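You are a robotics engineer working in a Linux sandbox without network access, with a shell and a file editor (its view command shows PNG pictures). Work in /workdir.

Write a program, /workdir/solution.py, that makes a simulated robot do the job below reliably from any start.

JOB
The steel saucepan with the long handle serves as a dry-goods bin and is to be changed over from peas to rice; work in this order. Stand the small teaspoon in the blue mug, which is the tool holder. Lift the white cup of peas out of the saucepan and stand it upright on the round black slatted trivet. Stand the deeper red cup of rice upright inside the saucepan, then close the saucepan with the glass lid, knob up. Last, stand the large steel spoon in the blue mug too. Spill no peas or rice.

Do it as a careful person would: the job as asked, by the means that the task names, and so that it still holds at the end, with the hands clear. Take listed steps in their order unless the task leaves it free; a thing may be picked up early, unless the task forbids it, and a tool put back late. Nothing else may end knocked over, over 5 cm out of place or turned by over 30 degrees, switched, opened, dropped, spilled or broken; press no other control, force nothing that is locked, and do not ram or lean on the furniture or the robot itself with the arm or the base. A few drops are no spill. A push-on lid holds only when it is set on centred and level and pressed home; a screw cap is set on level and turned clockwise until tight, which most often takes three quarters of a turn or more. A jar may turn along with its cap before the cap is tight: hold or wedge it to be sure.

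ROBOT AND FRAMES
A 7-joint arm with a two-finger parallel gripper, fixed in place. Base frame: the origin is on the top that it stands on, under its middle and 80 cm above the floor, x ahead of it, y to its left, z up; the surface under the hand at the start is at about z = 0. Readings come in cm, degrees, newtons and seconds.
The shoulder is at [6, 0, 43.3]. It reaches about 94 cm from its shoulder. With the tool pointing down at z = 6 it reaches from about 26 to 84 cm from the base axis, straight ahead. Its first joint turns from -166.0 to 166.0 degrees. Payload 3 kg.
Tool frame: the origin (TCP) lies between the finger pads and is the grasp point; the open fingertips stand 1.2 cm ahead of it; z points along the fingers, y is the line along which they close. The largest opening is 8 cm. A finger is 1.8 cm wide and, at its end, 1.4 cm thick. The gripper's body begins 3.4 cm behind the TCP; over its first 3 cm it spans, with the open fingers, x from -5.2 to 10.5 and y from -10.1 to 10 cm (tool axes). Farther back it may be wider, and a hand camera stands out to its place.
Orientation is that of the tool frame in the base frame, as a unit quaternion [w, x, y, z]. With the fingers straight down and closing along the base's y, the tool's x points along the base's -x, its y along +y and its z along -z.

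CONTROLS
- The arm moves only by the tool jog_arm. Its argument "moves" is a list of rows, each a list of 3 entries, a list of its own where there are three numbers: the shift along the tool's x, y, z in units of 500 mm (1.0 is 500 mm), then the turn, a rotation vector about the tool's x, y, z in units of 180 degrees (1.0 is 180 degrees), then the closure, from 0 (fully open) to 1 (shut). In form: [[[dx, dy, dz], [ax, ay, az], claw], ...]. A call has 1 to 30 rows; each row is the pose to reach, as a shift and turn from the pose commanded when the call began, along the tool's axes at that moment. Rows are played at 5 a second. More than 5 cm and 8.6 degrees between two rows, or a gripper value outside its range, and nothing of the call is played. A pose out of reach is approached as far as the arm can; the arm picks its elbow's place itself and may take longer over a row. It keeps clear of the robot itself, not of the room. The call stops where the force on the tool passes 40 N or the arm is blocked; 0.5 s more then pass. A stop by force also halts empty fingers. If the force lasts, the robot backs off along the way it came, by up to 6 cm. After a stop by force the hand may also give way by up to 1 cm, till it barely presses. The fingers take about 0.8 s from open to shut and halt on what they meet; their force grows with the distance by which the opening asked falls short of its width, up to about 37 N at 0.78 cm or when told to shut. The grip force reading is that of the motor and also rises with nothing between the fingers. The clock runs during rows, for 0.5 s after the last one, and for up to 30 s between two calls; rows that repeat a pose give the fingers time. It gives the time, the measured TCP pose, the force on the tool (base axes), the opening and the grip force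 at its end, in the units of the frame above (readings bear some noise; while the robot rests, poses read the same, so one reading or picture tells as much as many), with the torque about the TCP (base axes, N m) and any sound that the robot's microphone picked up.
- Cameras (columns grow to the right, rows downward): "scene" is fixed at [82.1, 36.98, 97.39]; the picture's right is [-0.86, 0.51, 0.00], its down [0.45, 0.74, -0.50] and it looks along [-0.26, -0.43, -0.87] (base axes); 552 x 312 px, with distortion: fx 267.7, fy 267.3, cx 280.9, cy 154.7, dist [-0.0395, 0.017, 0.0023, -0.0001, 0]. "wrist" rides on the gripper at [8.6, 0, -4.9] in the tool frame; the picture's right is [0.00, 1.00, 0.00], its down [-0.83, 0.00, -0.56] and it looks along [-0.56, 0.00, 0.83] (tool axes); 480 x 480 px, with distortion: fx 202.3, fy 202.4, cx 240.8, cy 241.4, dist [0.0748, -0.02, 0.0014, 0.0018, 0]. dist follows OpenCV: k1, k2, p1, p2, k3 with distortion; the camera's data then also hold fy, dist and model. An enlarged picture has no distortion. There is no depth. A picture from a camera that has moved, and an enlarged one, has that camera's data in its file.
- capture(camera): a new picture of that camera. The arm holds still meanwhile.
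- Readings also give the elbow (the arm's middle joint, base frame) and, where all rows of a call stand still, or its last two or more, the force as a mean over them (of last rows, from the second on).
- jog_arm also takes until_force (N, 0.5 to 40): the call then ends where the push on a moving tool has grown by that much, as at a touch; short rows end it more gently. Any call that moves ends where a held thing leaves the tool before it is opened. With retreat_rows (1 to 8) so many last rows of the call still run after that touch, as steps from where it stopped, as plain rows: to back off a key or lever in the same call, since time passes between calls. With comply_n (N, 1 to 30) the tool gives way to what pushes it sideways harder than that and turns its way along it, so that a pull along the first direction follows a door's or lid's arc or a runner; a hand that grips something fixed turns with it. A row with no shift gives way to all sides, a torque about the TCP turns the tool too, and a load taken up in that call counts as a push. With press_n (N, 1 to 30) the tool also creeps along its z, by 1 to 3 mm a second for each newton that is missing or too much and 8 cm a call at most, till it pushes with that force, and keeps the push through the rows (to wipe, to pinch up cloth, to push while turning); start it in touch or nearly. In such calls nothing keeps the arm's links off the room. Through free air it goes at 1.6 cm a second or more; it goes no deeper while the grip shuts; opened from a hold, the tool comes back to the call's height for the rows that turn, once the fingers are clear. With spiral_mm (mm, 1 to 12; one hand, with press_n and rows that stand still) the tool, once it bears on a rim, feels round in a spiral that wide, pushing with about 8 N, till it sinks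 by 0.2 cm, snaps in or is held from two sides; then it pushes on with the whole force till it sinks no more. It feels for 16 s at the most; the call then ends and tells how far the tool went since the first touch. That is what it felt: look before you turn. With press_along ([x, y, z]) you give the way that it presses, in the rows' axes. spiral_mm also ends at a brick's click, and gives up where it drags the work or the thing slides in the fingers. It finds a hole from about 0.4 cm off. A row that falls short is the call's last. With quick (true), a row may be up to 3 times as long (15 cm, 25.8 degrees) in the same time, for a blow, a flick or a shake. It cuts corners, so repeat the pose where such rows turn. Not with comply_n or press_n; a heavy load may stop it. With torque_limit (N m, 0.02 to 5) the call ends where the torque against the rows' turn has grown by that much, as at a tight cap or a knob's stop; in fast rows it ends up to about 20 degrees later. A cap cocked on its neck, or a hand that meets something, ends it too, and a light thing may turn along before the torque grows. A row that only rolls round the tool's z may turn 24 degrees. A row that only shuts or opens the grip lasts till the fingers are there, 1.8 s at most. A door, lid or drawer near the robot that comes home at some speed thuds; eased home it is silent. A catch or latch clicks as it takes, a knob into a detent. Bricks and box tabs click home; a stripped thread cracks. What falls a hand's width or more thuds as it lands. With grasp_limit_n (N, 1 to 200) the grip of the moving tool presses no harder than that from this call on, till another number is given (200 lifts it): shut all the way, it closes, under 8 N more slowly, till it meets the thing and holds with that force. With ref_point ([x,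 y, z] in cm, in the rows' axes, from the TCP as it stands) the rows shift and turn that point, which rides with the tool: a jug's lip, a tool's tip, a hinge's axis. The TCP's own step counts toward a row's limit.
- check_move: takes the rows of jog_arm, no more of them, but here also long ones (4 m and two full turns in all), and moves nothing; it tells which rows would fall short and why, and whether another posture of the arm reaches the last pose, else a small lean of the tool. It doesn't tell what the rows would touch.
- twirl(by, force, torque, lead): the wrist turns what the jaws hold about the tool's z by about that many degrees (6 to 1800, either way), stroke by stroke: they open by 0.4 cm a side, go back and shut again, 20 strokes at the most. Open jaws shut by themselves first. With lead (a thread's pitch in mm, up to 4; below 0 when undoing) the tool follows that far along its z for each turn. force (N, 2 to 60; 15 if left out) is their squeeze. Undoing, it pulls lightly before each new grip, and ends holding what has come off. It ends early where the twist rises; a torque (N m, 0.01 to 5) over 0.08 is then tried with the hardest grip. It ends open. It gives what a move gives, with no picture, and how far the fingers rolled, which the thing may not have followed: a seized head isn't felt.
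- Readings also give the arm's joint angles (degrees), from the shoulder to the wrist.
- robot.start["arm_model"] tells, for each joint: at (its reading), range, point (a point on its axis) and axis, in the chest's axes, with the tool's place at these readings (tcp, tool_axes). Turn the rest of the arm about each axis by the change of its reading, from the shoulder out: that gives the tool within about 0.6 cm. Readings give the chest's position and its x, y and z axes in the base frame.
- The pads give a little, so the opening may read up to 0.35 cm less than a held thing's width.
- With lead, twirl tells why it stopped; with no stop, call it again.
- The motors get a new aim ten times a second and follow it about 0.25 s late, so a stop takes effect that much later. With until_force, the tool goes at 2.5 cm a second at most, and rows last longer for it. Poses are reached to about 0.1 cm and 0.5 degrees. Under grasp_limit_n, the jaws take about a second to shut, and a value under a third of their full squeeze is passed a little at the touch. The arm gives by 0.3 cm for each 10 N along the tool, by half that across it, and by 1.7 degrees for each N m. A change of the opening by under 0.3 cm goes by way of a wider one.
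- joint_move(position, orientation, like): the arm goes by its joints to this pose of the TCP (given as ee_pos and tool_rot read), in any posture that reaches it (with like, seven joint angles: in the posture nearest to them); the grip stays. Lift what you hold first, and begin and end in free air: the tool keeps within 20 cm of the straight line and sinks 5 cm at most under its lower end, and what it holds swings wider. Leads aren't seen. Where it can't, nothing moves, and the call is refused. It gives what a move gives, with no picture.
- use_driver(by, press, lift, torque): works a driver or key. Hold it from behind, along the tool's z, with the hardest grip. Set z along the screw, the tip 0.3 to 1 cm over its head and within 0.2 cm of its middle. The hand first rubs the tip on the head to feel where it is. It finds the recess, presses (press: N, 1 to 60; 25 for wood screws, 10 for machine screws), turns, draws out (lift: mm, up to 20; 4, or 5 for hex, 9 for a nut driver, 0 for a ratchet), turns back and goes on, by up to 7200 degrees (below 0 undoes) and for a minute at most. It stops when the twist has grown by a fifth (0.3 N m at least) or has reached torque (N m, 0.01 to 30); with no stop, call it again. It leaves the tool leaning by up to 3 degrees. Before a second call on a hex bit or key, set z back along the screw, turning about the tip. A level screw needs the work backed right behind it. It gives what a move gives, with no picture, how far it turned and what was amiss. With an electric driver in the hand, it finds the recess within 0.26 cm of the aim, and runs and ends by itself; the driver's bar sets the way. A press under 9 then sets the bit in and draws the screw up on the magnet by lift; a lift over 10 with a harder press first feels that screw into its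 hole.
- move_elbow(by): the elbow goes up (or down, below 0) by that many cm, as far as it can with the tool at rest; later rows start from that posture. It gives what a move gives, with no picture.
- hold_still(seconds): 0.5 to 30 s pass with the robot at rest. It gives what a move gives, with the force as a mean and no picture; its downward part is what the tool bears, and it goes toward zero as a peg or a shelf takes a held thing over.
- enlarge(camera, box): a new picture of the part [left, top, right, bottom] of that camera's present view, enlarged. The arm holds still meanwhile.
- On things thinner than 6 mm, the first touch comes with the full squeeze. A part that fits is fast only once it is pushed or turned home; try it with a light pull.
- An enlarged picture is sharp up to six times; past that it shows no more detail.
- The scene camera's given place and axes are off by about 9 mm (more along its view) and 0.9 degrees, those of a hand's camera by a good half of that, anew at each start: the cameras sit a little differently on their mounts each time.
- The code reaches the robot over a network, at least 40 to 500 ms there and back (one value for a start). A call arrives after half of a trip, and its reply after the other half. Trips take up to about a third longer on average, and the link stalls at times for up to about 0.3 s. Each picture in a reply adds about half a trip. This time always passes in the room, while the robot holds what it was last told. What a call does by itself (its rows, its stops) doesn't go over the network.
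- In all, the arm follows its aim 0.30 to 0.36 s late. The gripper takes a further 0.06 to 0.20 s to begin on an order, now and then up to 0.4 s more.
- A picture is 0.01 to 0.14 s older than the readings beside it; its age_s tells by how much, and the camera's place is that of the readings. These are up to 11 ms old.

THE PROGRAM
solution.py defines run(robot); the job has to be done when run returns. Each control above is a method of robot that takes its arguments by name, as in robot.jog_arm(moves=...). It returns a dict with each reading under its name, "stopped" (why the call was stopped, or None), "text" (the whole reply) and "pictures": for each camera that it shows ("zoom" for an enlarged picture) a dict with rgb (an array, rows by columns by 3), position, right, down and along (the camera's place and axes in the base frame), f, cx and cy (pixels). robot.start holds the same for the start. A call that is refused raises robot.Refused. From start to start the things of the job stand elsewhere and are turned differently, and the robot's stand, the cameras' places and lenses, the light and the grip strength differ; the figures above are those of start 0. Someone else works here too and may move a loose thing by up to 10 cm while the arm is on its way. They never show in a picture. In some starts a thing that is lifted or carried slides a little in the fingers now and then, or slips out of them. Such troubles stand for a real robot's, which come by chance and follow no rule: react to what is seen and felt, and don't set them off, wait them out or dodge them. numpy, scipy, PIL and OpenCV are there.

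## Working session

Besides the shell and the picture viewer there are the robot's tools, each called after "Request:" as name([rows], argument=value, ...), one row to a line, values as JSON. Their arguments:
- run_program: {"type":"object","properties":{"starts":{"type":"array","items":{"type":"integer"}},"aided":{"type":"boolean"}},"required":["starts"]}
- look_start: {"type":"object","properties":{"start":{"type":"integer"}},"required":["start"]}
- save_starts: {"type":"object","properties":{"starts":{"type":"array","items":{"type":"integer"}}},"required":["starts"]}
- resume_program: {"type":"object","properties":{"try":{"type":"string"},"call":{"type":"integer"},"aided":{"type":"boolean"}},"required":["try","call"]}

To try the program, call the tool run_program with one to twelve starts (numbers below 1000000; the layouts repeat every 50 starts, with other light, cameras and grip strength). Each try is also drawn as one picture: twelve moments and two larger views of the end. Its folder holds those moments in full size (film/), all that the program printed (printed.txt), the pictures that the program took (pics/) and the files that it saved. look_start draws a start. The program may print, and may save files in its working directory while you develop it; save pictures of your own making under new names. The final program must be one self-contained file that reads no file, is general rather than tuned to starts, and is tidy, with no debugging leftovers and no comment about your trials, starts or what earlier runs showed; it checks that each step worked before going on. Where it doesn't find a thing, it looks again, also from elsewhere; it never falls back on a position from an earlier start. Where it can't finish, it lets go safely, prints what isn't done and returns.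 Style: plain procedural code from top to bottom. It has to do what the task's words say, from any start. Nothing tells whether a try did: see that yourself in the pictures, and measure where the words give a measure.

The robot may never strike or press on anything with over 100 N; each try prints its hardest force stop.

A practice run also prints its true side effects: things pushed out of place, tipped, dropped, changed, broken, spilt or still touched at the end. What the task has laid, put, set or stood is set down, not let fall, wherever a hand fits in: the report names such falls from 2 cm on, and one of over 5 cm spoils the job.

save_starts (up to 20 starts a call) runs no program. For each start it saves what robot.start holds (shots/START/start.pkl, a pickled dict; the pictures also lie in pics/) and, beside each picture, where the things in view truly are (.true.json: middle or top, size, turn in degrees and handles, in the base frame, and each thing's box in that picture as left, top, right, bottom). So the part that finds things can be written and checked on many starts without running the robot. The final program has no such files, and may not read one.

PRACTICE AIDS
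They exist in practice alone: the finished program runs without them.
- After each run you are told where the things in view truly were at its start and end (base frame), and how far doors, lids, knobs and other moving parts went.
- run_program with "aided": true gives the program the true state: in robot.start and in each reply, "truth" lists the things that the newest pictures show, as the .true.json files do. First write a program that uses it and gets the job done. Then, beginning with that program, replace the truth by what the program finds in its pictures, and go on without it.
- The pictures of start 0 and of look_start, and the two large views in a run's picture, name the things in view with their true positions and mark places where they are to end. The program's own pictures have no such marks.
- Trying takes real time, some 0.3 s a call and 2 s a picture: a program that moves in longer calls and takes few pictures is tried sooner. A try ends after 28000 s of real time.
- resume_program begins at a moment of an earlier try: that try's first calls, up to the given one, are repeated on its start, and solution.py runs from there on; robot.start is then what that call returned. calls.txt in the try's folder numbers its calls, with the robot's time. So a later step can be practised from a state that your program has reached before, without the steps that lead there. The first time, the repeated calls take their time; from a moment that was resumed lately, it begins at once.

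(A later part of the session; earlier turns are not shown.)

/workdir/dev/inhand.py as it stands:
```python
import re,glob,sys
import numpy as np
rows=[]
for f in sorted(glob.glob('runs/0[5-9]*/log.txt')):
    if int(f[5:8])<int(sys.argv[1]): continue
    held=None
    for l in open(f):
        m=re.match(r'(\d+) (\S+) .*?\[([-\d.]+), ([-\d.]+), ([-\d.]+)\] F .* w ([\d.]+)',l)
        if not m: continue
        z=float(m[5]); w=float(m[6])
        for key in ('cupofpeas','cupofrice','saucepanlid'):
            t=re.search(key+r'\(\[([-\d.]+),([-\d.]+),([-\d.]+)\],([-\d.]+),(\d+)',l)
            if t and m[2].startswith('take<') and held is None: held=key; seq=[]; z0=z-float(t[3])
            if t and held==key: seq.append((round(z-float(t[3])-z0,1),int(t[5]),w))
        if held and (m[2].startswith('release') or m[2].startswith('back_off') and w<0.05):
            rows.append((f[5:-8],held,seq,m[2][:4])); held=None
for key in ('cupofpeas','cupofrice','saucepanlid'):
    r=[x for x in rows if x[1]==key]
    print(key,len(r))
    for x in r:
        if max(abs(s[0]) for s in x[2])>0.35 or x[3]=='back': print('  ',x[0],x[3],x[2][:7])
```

```bash
cd /workdir; cat dev/parts/6_walk.py dev/parts/7_run.py; cat dev/log.py; cat dev/build.sh
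```

```text
# ---------------------------------------------------------------- a lid beyond the hand's reach
#
# The large spoon walks it closer. Lying on the counter, it is pushed with its handle under the lid's rim; a press on
# the tip of its bowl raises the rim, and a turn swings the lid about its far edge, to the left and right by turns.

SKIRT = 8.05    # the radius of the ring on which the lid stands
TUCKED = 8.95    # from the lid's middle to the middle of the handle's round end, when that is under the rim
HANDLE_END, BOWL_BOTTOM, LEVER_POINT, BOWL_TIP = -8.9, 6.4, 9.1, 9.47    # along the large spoon
BOWL_TOP, SKIM = 1.4, 0.35    # the heights of the fingertips on the bowl, and while they push at its tip
RUN_UP, RUN_OUT = 3.3, 5.5    # how far the spoon goes forwards before a stroke and back after it
PUSH_LEAN = 26    # leaning more, the fingers would meet the tip with their ends and tilt the spoon
SHOVE = 0.005    # how far, for each degree of the swing, the handle keeps pushing in under the rim


def on_spoon(spot, along, height, lean):
    """The pose with the fingertips' edge across a lying spoon and the fingers leaning towards its handle."""
    return fingertip_pose(spot[:3] + along * unit(spot[3]) + height * UP, wrist_yaw(spot[3], spot), lean)


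def advanced(spot, far):
    """The spot of a spoon that has moved that far, handle first."""
    return spot - np.r_[far * unit(spot[3]), 0]


def swing_spots(lid, yaw, toward, swing):
    """The spoon's spots while its handle swings the lid; the bowl follows like a wheel, which never slips sideways."""
    far_edge, spots = lid[:3] + SKIRT * unit(toward), []
    for done in np.linspace(0, swing, 2 + abs(swing) // 5):
        end = far_edge - (SKIRT + TUCKED - SHOVE * abs(done)) * unit(toward + done)
        if spots:
            yaw += wrap(bearing(advanced(spots[-1], -BOWL_BOTTOM)[:3] - end) - yaw)
        spots.append(advanced(np.r_[end, yaw], HANDLE_END))
    return spots + [advanced(spots[-1], -RUN_OUT)]


def stroke_poses(waiting, spots, lean):
    """The poses that push the spoon in and step over its tip, and those that lever and swing it."""
    push_lean = min(lean, PUSH_LEAN)
    behind = BOWL_TIP + 2 * HALF_PAD * np.cos(np.radians(push_lean))
    stages = [(behind, SKIM, push_lean), (behind + 0.3, SKIM + 0.3, push_lean), (behind, BOWL_TOP + 0.6, push_lean),
              (LEVER_POINT, BOWL_TOP + 0.6, lean)]
    pushing = [on_spoon(waiting, behind + 1, SKIM, push_lean)] + [on_spoon(spots[0], *stage) for stage in stages]
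    return pushing, [on_spoon(spot, LEVER_POINT, BOWL_TOP - 0.5, lean) for spot in spots]


def useful_swings(job, lid, swings):
    """The swings that suit a lid in that place, best first, as (its place after it, bearing of its far edge, swing)."""
    others, wishes = obstacles(job, ["lid", "large spoon"]), []
    for toward, swing in product(outward(lid) + np.arange(-70, 71, 5), swings):
        after = lid[:3] + (SKIRT + SHOVE * abs(swing)) * unit(toward) - SKIRT * unit(toward + swing)
        room = gap(np.array([[*after, 9]]), others)
        on_counter = 6 < depth(job, after) < 17.5 and depth(job, lid[:3] + SKIRT * unit(toward)) > 1
        if on_counter and room > 0 and distance(after) < distance(lid) + 0.3:
            cost = distance(after) + 0.04 * (depth(job, after) - 9) ** 2 + max(0, 2 - room)
            wishes.append((cost, after, toward, swing))
    return [wish[1:] for wish in sorted(wishes, key=lambda wish: wish[0])]


def fit_stroke(job, lid, toward, swing):
    """A stroke for that swing, as (spot where the spoon waits, swing, lean of the hand); None if there is none."""
    for heading in sorted(outward(lid) + np.arange(-39, 19, 3), key=lambda heading: abs(heading - toward)):
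        tip = lid[:3] - TUCKED * unit(toward) - (LEVER_POINT - HANDLE_END) * unit(heading)
        if abs(heading - toward) > 60 or distance(tip) > 85.5:
            continue
        spots = swing_spots(lid, heading + 180, toward, swing)
        waiting = advanced(spots[0], -RUN_UP)
        room = np.min([spoon_room(job, "large spoon", spot, ["lid"]) for spot in [waiting] + spots])
        if room < 0.3 or abs(wrap(spots[-1][3] + 180 - toward - swing)) > 55:
            continue
        for lean in LEANS:
            pushing, levering = stroke_poses(waiting, spots, lean)
            poses = [levering[0], *levering[-2:], *pushing[:2], on_spoon(waiting, BOWL_BOTTOM, BOWL_TOP, lean)]
            if in_reach(*poses, spare=0.1) and clearance(job, poses, touching=["lid"], gone=["large spoon"]) > 0.4:
                return waiting, swing, lean
    return None


def plan_stroke(job):
    """The most useful stroke after which the lid can still be swung back towards the counter's front."""
    lid, deepest = job.spots["lid"], np.inf
    inwards = int(np.sign(np.cross(unit(outward(lid)), unit(job.edge[3]))[2]))
    for after, toward, swing in useful_swings(job, lid, (-35, -28, -21, -15, 15, 21, 28, 35)):
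        stroke = depth(job, after) < deepest and fit_stroke(job, lid, toward, swing)
        if stroke:
            ways_back = (fit_stroke(job, after, *back[1:]) for back in useful_swings(job, after, [-15 * inwards]))
            if swing * inwards < 0 or distance(after) < 85 or any(ways_back):
                return stroke
            deepest = depth(job, after) - 0.3
    return None


def plan_slide_to_wait(job, goal):
    """The slide that brings the large spoon to a spot, or else nearest to it with its bowl still within reach."""
    now = job.spots["large spoon"]
    nearer = [spot for spot in spots_around(now)
              if apart(spot, goal) < apart(now, goal) - 3 and distance(advanced(spot, -BOWL_BOTTOM)) < 81]
    nearer.sort(key=lambda spot: apart(spot, goal))
    return plan_slide(job, "large spoon", [goal] * bool(abs(wrap(goal[3] - now[3])) < 100) + nearer)


def watch(job):
    """Find the lid and the spoon in one picture."""
    travel(job, on_spoon(job.spots["large spoon"], BOWL_BOTTOM, 15, 38))
    view = look(job)
    for name in ("lid", "large spoon"):
        if not sight(job, [view], name, 12, (0,)):
            look_around_for(job, name)


def make_stroke(job, swing, lean):
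    """Push the waiting spoon under the rim, lever the rim up, swing the lid and draw the spoon out again."""
    lid, waiting = job.spots["lid"], job.spots["large spoon"]
    aside = (lid - advanced(waiting, -HANDLE_END))[:3] @ unit(waiting[3] - 90) / TUCKED
    spots = swing_spots(lid, waiting[3], waiting[3] + 180 + np.degrees(np.arcsin(np.clip(aside, -1, 1))), swing)
    (behind, pushed, *step_over), (pressed, *swung, out) = stroke_poses(waiting, spots, lean)
    job.opening = 0.0
    travel(job, shifted(behind, 3 * UP))
    check_unmoved(job, "large spoon")
    lower(job, behind)
    jog(job, pushed, step=0.4, until_force=8)
    jog(job, *step_over, step=0.6)
    job.spots["large spoon"] = spots[0]
    if touch(job, pressed, 3):
        jog(job, shifted(job.tool, -0.8 * UP), step=0.15)
        jog(job, *level(job, swung), step=0.4, turn=2.5)
        jog(job, shifted(job.tool, 0.68 * UP), step=0.15)
        jog(job, *level(job, [out]), step=0.7)
        job.spots["large spoon"] = spots[-1]
    jog(job, shifted(job.tool, 1.5 * UP), step=0.3)


def walk_lid(job):
    """Make strokes until the hand reaches the lid's knob or no stroke is left."""
    for _ in range(40):
        stroke = None if plan_knob_grasp(job) else plan_stroke(job)
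        if not stroke:
            return
        (waiting, swing, lean), lid = stroke, job.spots["lid"]
        for _ in range(6):
            drag(job, "large spoon", 4, plan_slide_to_wait, waiting)
            if apart(job.spots["large spoon"], waiting) < 1.5:
                break
        watch(job)
        if apart(job.spots["large spoon"], waiting) + span(job.spots["lid"] - lid) < 2.2:
            make_stroke(job, swing, lean)
            watch(job)


# ---------------------------------------------------------------- the job

TRIES = 20


def fetch_lid(job):
    """Bring the lid to where the hand reaches its knob."""
    for _ in range(6):
        if distance(job.spots["lid"]) > 90 and not plan_lid_drag(job):
            walk_lid(job)
        if plan_knob_grasp(job):
            return
        if not plan_lid_drag(job):
            if distance(job.spots["lid"]) > 93:
                raise Trouble("the lid is out of reach, even with the large spoon")
            drag(job, "large spoon", 4, plan_slide_aside, "lid")
        drag(job, "lid", 10, plan_lid_drag)


def close_saucepan(job):
    if job.held != "lid":
        fetch_lid(job)
        take(job, "lid", line_up(job, "lid", plan_knob_grasp), 7.0)
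    set_down(job, "saucepan", LID_SEAT, 5, 7.0)
    locate(job, "lid")
    if not stands_on(job, "lid", "saucepan", LID_SEAT, 0.7):
        raise Trouble("the lid does not sit squarely on the saucepan")


def back_off(job):
    """Rise from where a step broke off, and open the fingers if they are empty."""
    if job.tool[2] < 30:
        jog(job, shifted(job.tool, 6 * UP), step=1.5)
    if not job.held:
        job.opening = 8.0
        jog(job, shifted(job.tool, (6 if job.tool[2] < 20 else 0) * UP), grasp_limit_n=FULL_GRIP)


def let_go(job):
    """Put down what the hand holds, and take the hand clear."""
    back_off(job)
    if job.held in SPOON_SCALE:
        lay_down(job)
    elif job.held:
        travel(job, shifted(job.grasp[0], 3 * UP))
        touch(job, shifted(job.grasp[0], -1.2 * UP), 4)
        release(job, job.reply["grip_width"] + 2)
        withdraw(job, 4 * UP)


def carry_out(job, step, *details):
    """Try a step until it has worked; False if it never does."""
    for attempt in range(TRIES):
        job.attempt = attempt
        try:
            if attempt:
                back_off(job)
            if step is not survey:
                straighten_arm(job)
                if attempt % 4 == 3 and not job.held:
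                    review(job)
            step(job, *details)
            return True
        except (Trouble, job.robot.Refused) as trouble:
            print(f"Trouble: {trouble}.")
    return False


def run(robot):
    job = SimpleNamespace(
        robot=robot,
        reply=None, tool=None, opening=8.0,    # the newest readings, the tool's pose, the opening asked for
        mount=np.zeros(6),                     # the hand camera's true shift and turn on its mount
        heading=None, edge=None,               # the bearing of the work place, the counter's front edge
        spots={}, in_mug=[],                   # where the things are
        held=None, load=None,                  # what the hand holds, and its bulk in the tool frame
        grasp=None, side=None,                 # the pose and spot of a cup or lid when taken; the side of a held spoon
        attempt=0, takes=0)                    # the failed tries at this step; the tries at taking a spoon
    joints = robot.start["joint angles"]
    note(job, robot.start, joints[0] + joints[2] - joints[6])
    steps = [("looking over the counter", survey),
             ("teaspoon into the mug", stand_spoon, "teaspoon"),
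             ("pea cup onto the trivet", move_cup, "pea cup", "trivet", TRIVET_TOP, 5),
             ("rice cup into the saucepan", move_cup, "rice cup", "saucepan", PAN_FLOOR, 11),
             ("lid onto the saucepan", close_saucepan),
             ("large spoon into the mug", stand_spoon, "large spoon")]
    while steps and carry_out(job, *steps[0][1:]):
        steps.pop(0)
    if steps:
        carry_out(job, let_go)
        print(f"Not done: {', '.join(step[0] for step in steps)}.")


# ======== development wrapper (not part of the final program)
import sys as _sys, time as _time, json as _json
_LOG = open("log.txt", "w"); _J = open("joints.txt", "w"); _T = {}; _N = [0]
def L(*a):
    print(*a, file=_LOG, flush=True)
def _r(v, n=1): return np.round(np.asarray(v, float), n).tolist()
class _Spy:
    def __init__(s, robot): s._r = robot; s.start = robot.start; s.Refused = robot.Refused
    def __getattr__(s, name):
        f = getattr(s._r, name)
        def call(**k):
            r = f(**k); _N[0] += 1
            fr = _sys._getframe(1); chain = []
            while fr and len(chain) < 5: chain.append(fr.f_code.co_name); fr = fr.f_back
            chain = [c for c in chain if c not in ('jog', 'go', 'carry_out', '_run', 'run', 'w')]
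            if name == 'check_move':
                if "every row is in reach" not in r['text']: L(_N[0], 'check', chain[2:3], r['text'][:170].replace('\n', ' '))
                return r
            ch = []
            if 'joint angles' in r and name != 'capture': print(_json.dumps([_N[0], '<'.join(chain[:2]), r['ee_pos'], r['tool_rot'], r['joint angles'], r['elbow']]), file=_J, flush=True)
            for t in r.get('truth', []):
                if t['name'] in ('teaspoon', 'spoon', 'mug', 'cup of peas', 'cup of rice', 'saucepan', 'saucepan lid', 'trivet'):
                    v = (t['centre'], t['yaw'], t['tilt'])
                    o = _T.get(t['name'])
                    if o is None or np.abs(np.subtract(o[0], v[0])).max() > .15 or abs(o[2] - v[2]) > 1: ch.append(f"{t['name']}{v}".replace(' ', '')); _T[t['name']] = v
            if name == 'jog_arm':
                L(_N[0], '<'.join(chain[:2]), {a: b for a, b in k.items() if a not in ('moves', 'press_along')} or '', _r(r['ee_pos'], 2), 'F', _r(r['contact_force']), 'w', r['grip_width'], ('f%.1f' % r['finger_force'] if 0.4 < r['finger_force'] < 30 else ''), ('J%s' % np.round(r['joint angles']).astype(int).tolist() if 'travel' in chain[:1] and abs(r['joint angles'][2]) > 45 else ''), r['stopped'] or '', 'OOR' if 'out of reach' in r['text'] else '', [l for l in r['text'].split('\n') if 'sound' in l or 'heard' in l] or '', *ch)
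            else: L(_N[0], name, *ch)
            return r
        return call
def TRUE(name): return _T.get(name)
def _wrap(name, show):
    f = globals()[name]
    def w(*a, **k):
        t = _time.time(); r = f(*a, **k); L('   *', name, show(a, r), '%.1fs' % (_time.time() - t)); return r
    globals()[name] = w
_wrap('search', lambda a, r: (a[1], _r(r[0], 2), round(float(r[1]), 2)))
_wrap('read_survey', lambda a, r: (r, _r(a[0].mount, 2), _r(a[0].edge)))
_wrap('climb', lambda a, r: 0) if 0 else 0
_wrap('plan_stroke', lambda a, r: r and (_r(r[0]), r[1], r[2], _r(a[0].spots['lid'][:2])))
for _n in [n for n in list(globals()) if n.startswith('plan_') and n != 'plan_stroke']:
    _wrap(_n, lambda a, r: r and [_r(p) for p in r[1:]] if isinstance(r, list) else r)
_run = run
def run(robot):
    _run(_Spy(robot))
#!/bin/bash
cd /workdir; cat dev/parts/*.py "$@" > solution.py; python3 -m py_compile solution.py && wc -l solution.py
```

```bash
cd /workdir; grep -o "teaspoon([^)]*)" runs/078_start115/log.txt | tail -3; grep -o "mug([^)]*)" runs/078_start115/log.txt | tail -2; ls runs/078_start112 runs/078_start112/pics | tail -30; grep -o "teaspoon([^)]*)" runs/078_start112/log.txt | tail -3;  grep -o "mug([^)]*)" runs/078_start112/log.txt | tail -2; grep -n "^59[2-5]\|^62[0-9]" runs/078_start112/log.txt | cut -c1-330
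```

```text
teaspoon([62.3,-20.7,7.6],-19.0,101)
teaspoon([61.3,-20.3,7.4],-20.0,110)
teaspoon([61.4,-20.4,7.3],-22.0,113)
mug([64.0,-19.5,4.8],83.0,0)
585_wrist.json
585_wrist.png
591_wrist.json
591_wrist.png
596_wrist.json
596_wrist.png
602_wrist.json
602_wrist.png
606_wrist.json
606_wrist.png
611_wrist.json
611_wrist.png
619_wrist.json
619_wrist.png
625_wrist.json
625_wrist.png
646_wrist.json
646_wrist.png
655_wrist.json
655_wrist.png
661_wrist.json
661_wrist.png
665_wrist.json
665_wrist.png
671_wrist.json
671_wrist.png
675_wrist.json
675_wrist.png
686_wrist.json
686_wrist.png
teaspoon([73.6,44.3,10.8],33.0,99)
teaspoon([73.5,44.3,7.6],32.0,98)
teaspoon([72.6,43.7,7.5],33.0,107)
mug([76.2,44.0,4.8],-45.0,0)
797:592 travel<line_up  [73.48, 44.4, 32.52] F [0.1, -0.3, -1.0] w 1.06 f19.4     spoon([75.9,46.0,26.2],34.0,110)
798:593 stand_spoon  [73.37, 44.26, 32.46] F [-0.3, 0.0, 0.2] w 1.06 f20.2    
799:594 touch<lower_into_mug {'until_force': 2} [73.43, 44.26, 24.83] F [-0.6, -0.5, 0.7] w 1.06 f19.6  stopped in row 20: the force on the tool changed by as much as was asked; the commanded pose now lies on the row's line, as far along as the tool got   spoon([75.8,45.8,18.6],34.0,110)
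800:595 lower_into_mug<stand_spoon  [73.37, 44.29, 32.44] F [0.6, 0.2, -0.5] w 1.06 f20.0     spoon([75.8,45.9,26.2],33.0,110)
829:620 travel<line_up  [73.04, 44.67, 32.6] F [-0.7, 0.1, -0.3] w 1.06 f19.8     spoon([76.0,46.6,26.5],33.0,116)
830:621 move_elbow
831:622 stand_spoon  [73.03, 44.67, 32.47] F [0.9, 0.2, -0.4] w 1.06 f20.1    
832:623 touch<lower_into_mug {'until_force': 2} [73.04, 44.82, 24.43] F [-0.1, -0.9, 0.0] w 1.06 f20.1     spoon([76.0,46.7,18.4],33.0,116)
833:624 touch<lower_into_mug {'until_force': 2} [73.08, 44.69, 16.5] F [0.7, -0.2, 1.5] w 1.06 f20.2     spoon([77.4,47.5,11.4],33.0,133)
834:625 touch<lower_into_mug {'until_force': 2} [72.95, 44.72, 15.25] F [-0.5, 0.6, 0.1] w 0.04   stopped in row 5: the held thing left the tool; the commanded pose is now the measured one   spoon([78.7,48.0,9.6],45.0,122)
835:626 release<stand_spoon {'grasp_limit_n': 200} [72.94, 44.72, 15.23] F [-0.3, 0.1, 0.2] w 3.01     
836:627 withdraw<stand_spoon  [70.77, 43.26, 18.15] F [0.9, 0.9, -0.1] w 3.01     
837:628 withdraw<stand_spoon  [70.79, 43.21, 26.17] F [-0.7, 0.3, -0.9] w 8.0     
838:629 capture
```

```bash
cd /workdir; ls runs/078_start112 runs/078_start112/film; ls runs/078_start112/pics/*.png | tail -14; cat dev/t_hinge.py | head -80; cat dev/hinges.py
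```

```text
runs/078_start112:
calls.txt
film
film.png
joints.txt
log.txt
pics
printed.txt
solution.py

runs/078_start112/film:
00_0s.png
01_43s.png
02_83s.png
03_127s.png
04_182s.png
05_259s.png
06_405s.png
07_562s.png
08_736s.png
09_863s.png
10_1012s.png
11_1172s.png
runs/078_start112/pics/591_wrist.png
runs/078_start112/pics/596_wrist.png
runs/078_start112/pics/602_wrist.png
runs/078_start112/pics/606_wrist.png
runs/078_start112/pics/611_wrist.png
runs/078_start112/pics/619_wrist.png
runs/078_start112/pics/625_wrist.png
runs/078_start112/pics/646_wrist.png
runs/078_start112/pics/655_wrist.png
runs/078_start112/pics/661_wrist.png
runs/078_start112/pics/665_wrist.png
runs/078_start112/pics/671_wrist.png
runs/078_start112/pics/675_wrist.png
runs/078_start112/pics/686_wrist.png
import sys,pickle,json,cv2; sys.path.insert(0,'dev')
from offline import *
D=pickle.load(open('/tmp/held.pkl','rb'))
def load(o):
    p=json.load(open(o['file'][:-4]+'.json')); p={k:(np.array(v) if isinstance(v,list) else v) for k,v in p.items()}
    p['rgb']=cv2.imread(o['file'])[...,::-1].copy()
    q=o['quat']; name='teaspoon' if o['name']=='teaspoon' else 'large spoon'
    job=SimpleNamespace(held=name,side=o['side'],mount=np.array(o['mount']),spots={name:np.array([0,0,FACE_DOWN*SPOON_SCALE[name]*(o['hinge']>90),0])},
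        tool=pose_with_axes(o['pos'],Rotation.from_quat([*q[1:],q[0]]).as_matrix(),0),reply={'grip_width':.76 if name=='teaspoon' else 1.05},load=None,
        robot=SimpleNamespace(capture=lambda camera:{'pictures':{'wrist':p}}))
    return job
def pts(job,points,hinge):
    M['HINGE']=hinge; return M['held_points'](job,points)
def true_hinge(o,job):
    c,yaw,tilt=o['true']; return None
if __name__=='__main__':
  for o in D:
    if not o['first'] or not o['mount']: continue
    job=load(o); view=look(job); name=job.held
    edge=OUTLINES[name][0]; best=[]
    hs=np.arange(10,81,3.)
    for h in hs:
        P=pts(job,edge,h); piv=np.array([-job.side*HALF_PAD,0,.9]); ax=np.array([job.side*np.cos(np.radians(h)),0,np.sin(np.radians(h))]); nrm=np.cross(ax,[0,1,0])
        C=np.array([(P-piv)@turning(nrm,a).T+piv+s*ax+d*nrm for a in np.arange(-6,6.1,1.) for s in (-.5,0,.5) for d in (-.25,0,.25)])
        best.append(agreement([view],[job.tool[:3]+C@axes(job.tool).T]).max())
    best=np.array(best); near=abs(hs-58)<7
    print(o['run'],name[:3],o['side'],o['hinge'],'arg',hs[best.argmax()],'near %.2f far %.2f'%(best[near].max(),best[abs(hs-58)>14].max()), '<<<' if not near[best.argmax()] else '')
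import glob,re,sys,json,numpy as np
rows=[]
for d in sorted(glob.glob('runs/0[4-9]*')+glob.glob('runs/1*')):
    try: L=[l for l in open(d+'/log.txt') if not l.startswith('   *')]
    except: continue
    if int(d[5:8])<int(sys.argv[1]): continue
    F=lambda l:(lambda f: float(f.group(1)) if f else 0)(re.search(r' f([\d.]+)',l))
    for i,l in enumerate(L[:-1]):
        if ' take_spoon<' in l and 'pinch_lightly<take_spoon' in L[i-1] and 'grasp_limit' not in l:
            w=float(re.search(r' w ([\d.]+)',L[i-1]).group(1))
            if w>2 or 'back_off' in L[i+1]: continue
            m=re.search(r'spoon\(\[[^\]]*\],[-\d.]+,(\d+)\)',l)
            n=0
            while 'pinch_lightly<take_spoon' in L[i-1-n] and 'touch<' not in L[i-1-n]: n+=1
            rows.append((w<.98,F(L[i-1]),F(l),int(m.group(1)) if m else -1,(n+1)//2,d[5:]))
for t in (True,False):
    s=sorted(r[1:] for r in rows if r[0]==t)
    print('tea' if t else 'big',len(s)); print(' '.join('%.1f/%.1f:%d(%d)'%r[:4] for r in s))
```

```bash
cd /workdir; python3 -c "
import cv2,numpy as np
d='runs/078_start112/pics/'
ims=[cv2.imread(d+'%d_wrist.png'%n) for n in (646,655,675,686)]
top=np.hstack(ims[:2]);bot=np.hstack(ims[2:])
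cv2.imwrite('/tmp/a.png',np.vstack([top,bot]))
"; cat dev/t_inmug.py; python3 dev/landings.py 63 2>&1 | tail -40; python3 dev/inhand.py 55 2>&1 | tail -30
```

```text
import sys,glob,re,json,subprocess,pickle; sys.path.insert(0,'/workdir/dev')
from offline import *
def load(f):
    p=json.load(open(f[:-4]+'.json')); p={k:(np.array(v) if isinstance(v,list) and k!='dist' else v) for k,v in p.items()}
    p['rgb']=cv2.imread(f)[...,::-1].copy(); return p
def data():
  for d in sorted(glob.glob('/workdir/runs/0[56]*_start*')):
    try: lines=open(d+'/log.txt').read().split('\n')
    except: continue
    caps=[int(l.split()[0]) for l in open(d+'/calls.txt') if 'capture' in l]
    files=sorted(glob.glob(d+'/pics/*_wrist.png'),key=lambda f:int(re.findall(r'(\d+)_wrist',f)[0]))[1:]
    if len(caps)!=len(files): continue
    mount=mug=None; k=0
    for i,l in enumerate(lines):
        m=re.search(r'read_survey \(\[.*?\], (\[.*?\])',l)
        if m: mount=np.array(eval(m.group(1)))
        m=re.search(r"search \('mug', (\[.*?\]), ([0-9.]+)",l)
        if m and float(m.group(2))>.42: mug=np.array(eval(m.group(1)))
        if re.match(r'\d+ withdraw<stand_spoon',l) and re.match(r'\d+ capture',lines[i+1]) and mount is not None:
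            c=int(lines[i+1].split()[0]); m=re.search(r"search \('([a-z ]+)'",lines[i+2])
            if m and c in caps: yield d[14:], m.group(1), files[caps.index(c)], mount, mug, files[:7]
def leaning(mug, name, trials):
    """azimuth at the rim, foot along and aside"""
    side = SPOON_EDGE[SPOON_EDGE[:,0]<2.1]
    half = np.vstack([SPOON_SIDE[8:0:-1], SPOON_SIDE[:9]*[1,-1,1]]); half=subdivided(half,3)*SPOON_SCALE[name]
    out = unit(trials[:,0]); left=unit(trials[:,0]+90)
    foot = mug[:3]+MUG_FLOOR*UP+trials[:,1:2]*out+trials[:,2:3]*left
    rim = mug[:3]+3.45*out+9.4*UP
    up=(rim-foot); up/=np.linalg.norm(up,axis=1)[:,None]
    return foot[:,None]+(9.47*SPOON_SCALE[name]-half[:,:1])*up[:,None]+half[:,1:2]*left[:,None]
def score(view,mug,name):
    trials=np.array(list(product(np.arange(0,360,2.),np.arange(-2.5,2.1,.5),np.arange(-2,2.1,.4))))
    s=agreement([view],[leaning(mug,name,trials)])
    return round(float(s.max()),2), trials[s.argmax()].round(1).tolist()
if __name__=='__main__':
  for d,name,f,mount,mug,first in data():
    v=read_view(load(f),mount)
    print(d,name[:3],'h%.0f off%.0f'%(v.place[2],span(v.place-mug[:3])),score(v,mug,name),'other',score(v,mug,'large spoon')[0] if name=='teaspoon' else '',f[-13:-10])
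tea -1 100 -1.69(066_start34) -1.67(066_start35) -1.64(066_start38) -1.47 -1.46 -1.37 -1.32 -1.30 -1.25 -1.16 -1.13 -1.07 -0.84 -0.76 -0.75 -0.68 -0.64 -0.64 -0.63 -0.60 -0.58 -0.55 -0.54 -0.53 -0.52 -0.49 -0.43 -0.43 -0.42 -0.40 -0.40 -0.37 -0.36 -0.36 -0.36 -0.35 -0.35 -0.33 -0.33 -0.32 -0.31 -0.30 -0.30 -0.29 -0.29 -0.28 -0.28 -0.27 -0.26 -0.26 -0.26 -0.25 -0.25 -0.25 -0.24 -0.24 -0.23 -0.23 -0.22 -0.22 -0.22 -0.21 -0.21 -0.20 -0.20 -0.20 -0.20 -0.19 -0.19 -0.19 -0.18 -0.18 -0.18 -0.18 -0.18 -0.17 -0.17 -0.16 -0.15 -0.14 -0.13 -0.13 -0.13 -0.12 -0.12 -0.11 -0.11 -0.10 -0.09 -0.08 -0.06 -0.02 0.02 0.07 0.07 0.07 0.90 0.92(066_start36) 0.97(066_start36) 1.11(063_start27)
tea 1 17 -1.84(066_start5) -1.24(066_start29) -0.68(071_start72) -0.40 -0.19 -0.18 -0.17 -0.14 -0.14 -0.11 -0.07 -0.06 -0.05 -0.03 -0.03(075_start79) -0.02(069_start7) 0.07(077_start107)
big -1 97 -1.56(066_start38) -1.53(066_start35) -1.53(066_start36) -1.46 -1.43 -1.41 -1.41 -1.35 -1.32 -1.31 -1.28 -1.26 -1.00 -0.82 -0.73 -0.69 -0.65 -0.61 -0.58 -0.56 -0.55 -0.54 -0.52 -0.51 -0.50 -0.49 -0.48 -0.46 -0.46 -0.45 -0.44 -0.38 -0.35 -0.34 -0.33 -0.33 -0.29 -0.28 -0.26 -0.25 -0.23 -0.23 -0.22 -0.22 -0.20 -0.20 -0.19 -0.19 -0.18 -0.17 -0.17 -0.17 -0.16 -0.16 -0.16 -0.15 -0.15 -0.14 -0.13 -0.13 -0.13 -0.13 -0.13 -0.13 -0.13 -0.13 -0.12 -0.12 -0.12 -0.12 -0.11 -0.11 -0.11 -0.11 -0.11 -0.10 -0.09 -0.09 -0.09 -0.08 -0.08 -0.08 -0.08 -0.08 -0.06 -0.05 -0.04 -0.02 -0.00 -0.00 -0.00 0.05 0.09 0.14 3.50(071_start65) 8.12(068_start21) 8.33(078_start112)
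big 1 9 -1.35(066_start34) -0.24(071_start84) -0.21(068_start9) -0.17 -0.09 -0.09 -0.06(070_start11) -0.04(071_start50) 3.33(071_start65)
   076_start60 rele [(0.0, 0, 0.27), (0.9, 1, 0.26), (0.9, 1, 0.26), (1.0, 1, 0.26), (0.9, 0, 0.26)]
   077_start81 rele [(0.0, 0, 0.26), (0.4, 0, 0.26), (0.4, 0, 0.26), (0.5, 0, 0.26), (0.5, 0, 0.26), (0.4, 0, 0.26), (0.4, 0, 0.26)]
cupofrice 127
   063_start27 rele [(0.0, 1, 0.34), (0.4, 1, 0.25), (0.3, 1, 0.26), (0.4, 1, 0.26), (0.3, 1, 0.26), (0.3, 0, 0.26)]
   066_start33 rele [(0.0, 1, 0.33), (0.4, 2, 0.25), (0.4, 2, 0.25), (0.4, 2, 0.25), (0.4, 2, 0.25), (0.4, 1, 0.25), (0.3, 1, 0.25)]
   069_start31 rele [(0.0, 0, 0.47), (0.8, 1, 0.44), (0.9, 1, 0.44), (0.8, 1, 0.44), (0.9, 1, 0.44), (0.8, 1, 0.44)]
   071_start63 rele [(0.0, 1, 0.38), (0.4, 1, 0.26), (0.3, 0, 0.26), (0.3, 0, 0.27), (0.3, 0, 0.27)]
   074_start77 rele [(0.0, 0, 0.33), (0.4, 0, 0.29), (0.4, 1, 0.29), (0.5, 0, 0.29), (0.4, 0, 0.29), (0.4, 0, 0.29)]
   076_start60 rele [(0.0, 1, 0.45), (0.5, 1, 0.44), (0.4, 1, 0.44), (0.4, 1, 0.44), (0.5, 1, 0.42), (0.4, 1, 0.42)]
   078_start111 rele [(0.0, 0, 0.39), (0.4, 2, 0.34), (0.4, 2, 0.34), (0.4, 2, 0.34), (0.4, 0, 1.83)]
saucepanlid 125
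   056_start25 rele [(0.0, 0, 4.04), (-0.0, 0, 4.04), (0.0, 0, 4.04), (-0.0, 8, 4.04), (0.0, 0, 4.04), (0.0, 0, 4.04), (-0.1, 0, 4.04)]
   066_start33 rele [(0.0, 0, 4.05), (0.2, 4, 4.04), (0.2, 4, 4.04), (0.2, 3, 4.04), (0.4, 0, 7.01)]
   069_start12 back [(0.0, 0, 4.04), (17.4, 0, 0.0)]
   069_start15 back [(0.0, 0, 4.03), (17.1, 0, 0.0)]
   069_start15 back [(0.0, 0, 4.0), (17.2, 0, 0.0)]
   070_start11 rele [(0.0, 0, 4.02), (0.2, 4, 4.03), (0.2, 4, 4.03), (0.3, 4, 4.03), (0.2, 3, 4.03), (0.5, 0, 7.02)]
   071_start60 rele [(0.0, 0, 4.01), (0.2, 3, 3.99), (0.2, 5, 3.99), (0.1, 6, 3.99), (0.1, 5, 3.99), (0.5, 0, 7.01)]
   071_start65 rele [(0.0, 0, 4.02), (0.2, 5, 4.02), (0.2, 14, 3.97), (0.1, 8, 3.97), (0.2, 8, 3.97), (0.2, 7, 3.97), (0.8, 0, 6.97)]
   071_start76 rele [(0.0, 0, 3.99), (0.4, 6, 3.99), (0.4, 5, 3.99), (0.4, 5, 3.99), (0.4, 5, 3.99), (0.7, 0, 7.0)]
   071_start84 rele [(0.0, 0, 4.05), (0.2, 1, 4.0), (0.4, 10, 4.0), (0.4, 4, 4.0), (0.4, 4, 4.0), (0.3, 4, 4.0), (0.6, 0, 7.01)]
   074_start68 back [(0.0, 0, 4.01), (17.2, 0, 0.01)]
   074_start68 back [(0.0, 0, 4.01), (16.9, 0, 0.0)]
   075_start60 rele [(0.0, 0, 4.01), (0.2, 8, 3.99), (0.2, 15, 3.99), (0.2, 8, 3.99), (0.1, 9, 3.99), (0.2, 9, 3.99), (0.2, 9, 3.99)]
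   075_start69 rele [(0.0, 0, 4.05), (0.2, 4, 4.02), (0.3, 4, 4.02), (0.3, 4, 4.02), (0.3, 4, 4.02), (0.6, 0, 7.03)]
   076_start80 back [(0.0, 0, 3.98), (17.2, 0, 0.0)]
   076_start80 rele [(0.0, 0, 3.99), (0.0, 7, 3.95), (-0.0, 7, 3.95), (0.0, 6, 3.95), (0.5, 0, 6.97)]
   077_start69 rele [(0.0, 0, 4.03), (0.4, 5, 3.96), (0.5, 5, 3.96), (0.4, 5, 3.96), (0.5, 5, 3.96), (0.8, 0, 6.99)]
   078_start116 rele [(0.0, 0, 4.02), (0.4, 1, 4.01), (0.3, 1, 4.01), (0.4, 1, 4.01), (0.3, 2, 4.01)]
   078_start87 rele [(0.0, 0, 4.01), (0.4, 5, 4.01), (0.4, 5, 4.01), (0.4, 4, 4.01), (1.1, 0, 7.01)]
```

View /tmp/a.png

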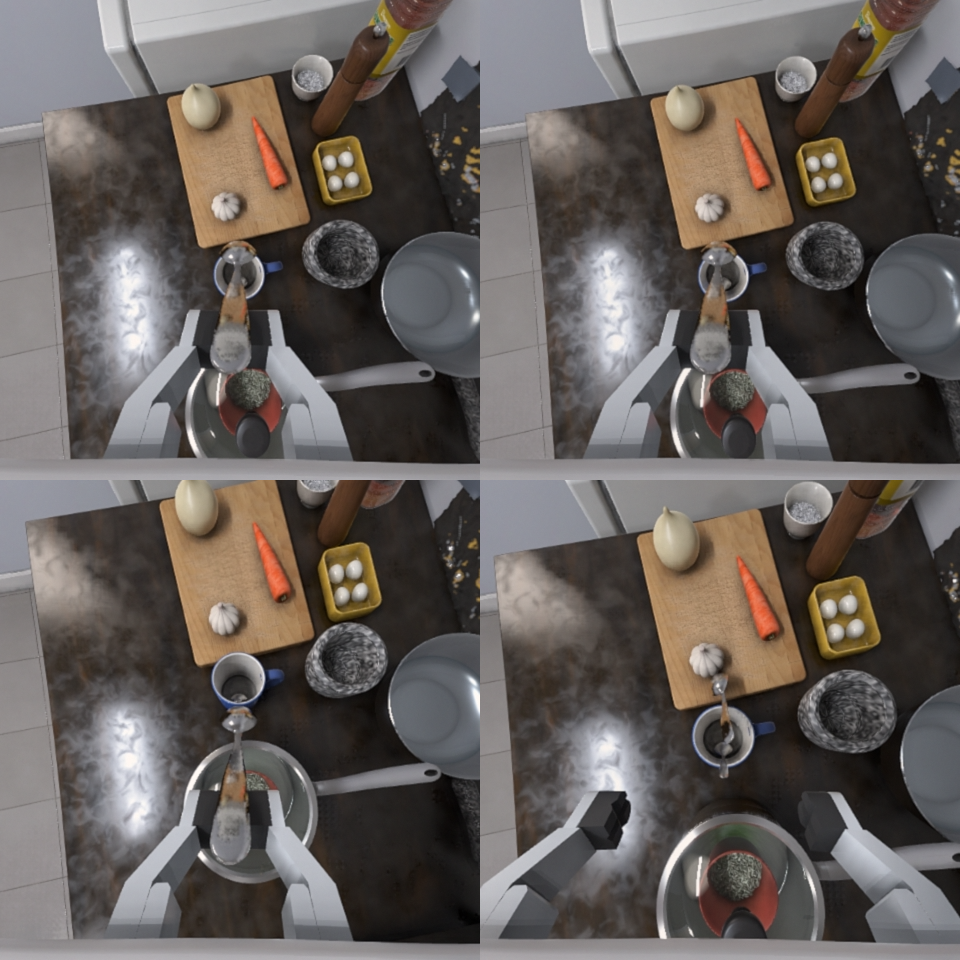

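```bash
cd /workdir; python3 -c "
import cv2,numpy as np
d='runs/078_start112/'
a=cv2.imread(d+'pics/686_wrist.png')[160:320,170:330]
a=cv2.resize(a,None,fx=4,fy=4,interpolation=cv2.INTER_CUBIC)
f=cv2.imread(d+'film.png'); print(f.shape)
h=f.shape[0]
b=f[int(h*.55):]; b=cv2.resize(b,None,fx=640/b.shape[0],fy=640/b.shape[0])
cv2.imwrite('/tmp/a.png',a); cv2.imwrite('/tmp/b.png',f[int(h*.55):])
"
```

```text
(1000, 1280, 3)
```

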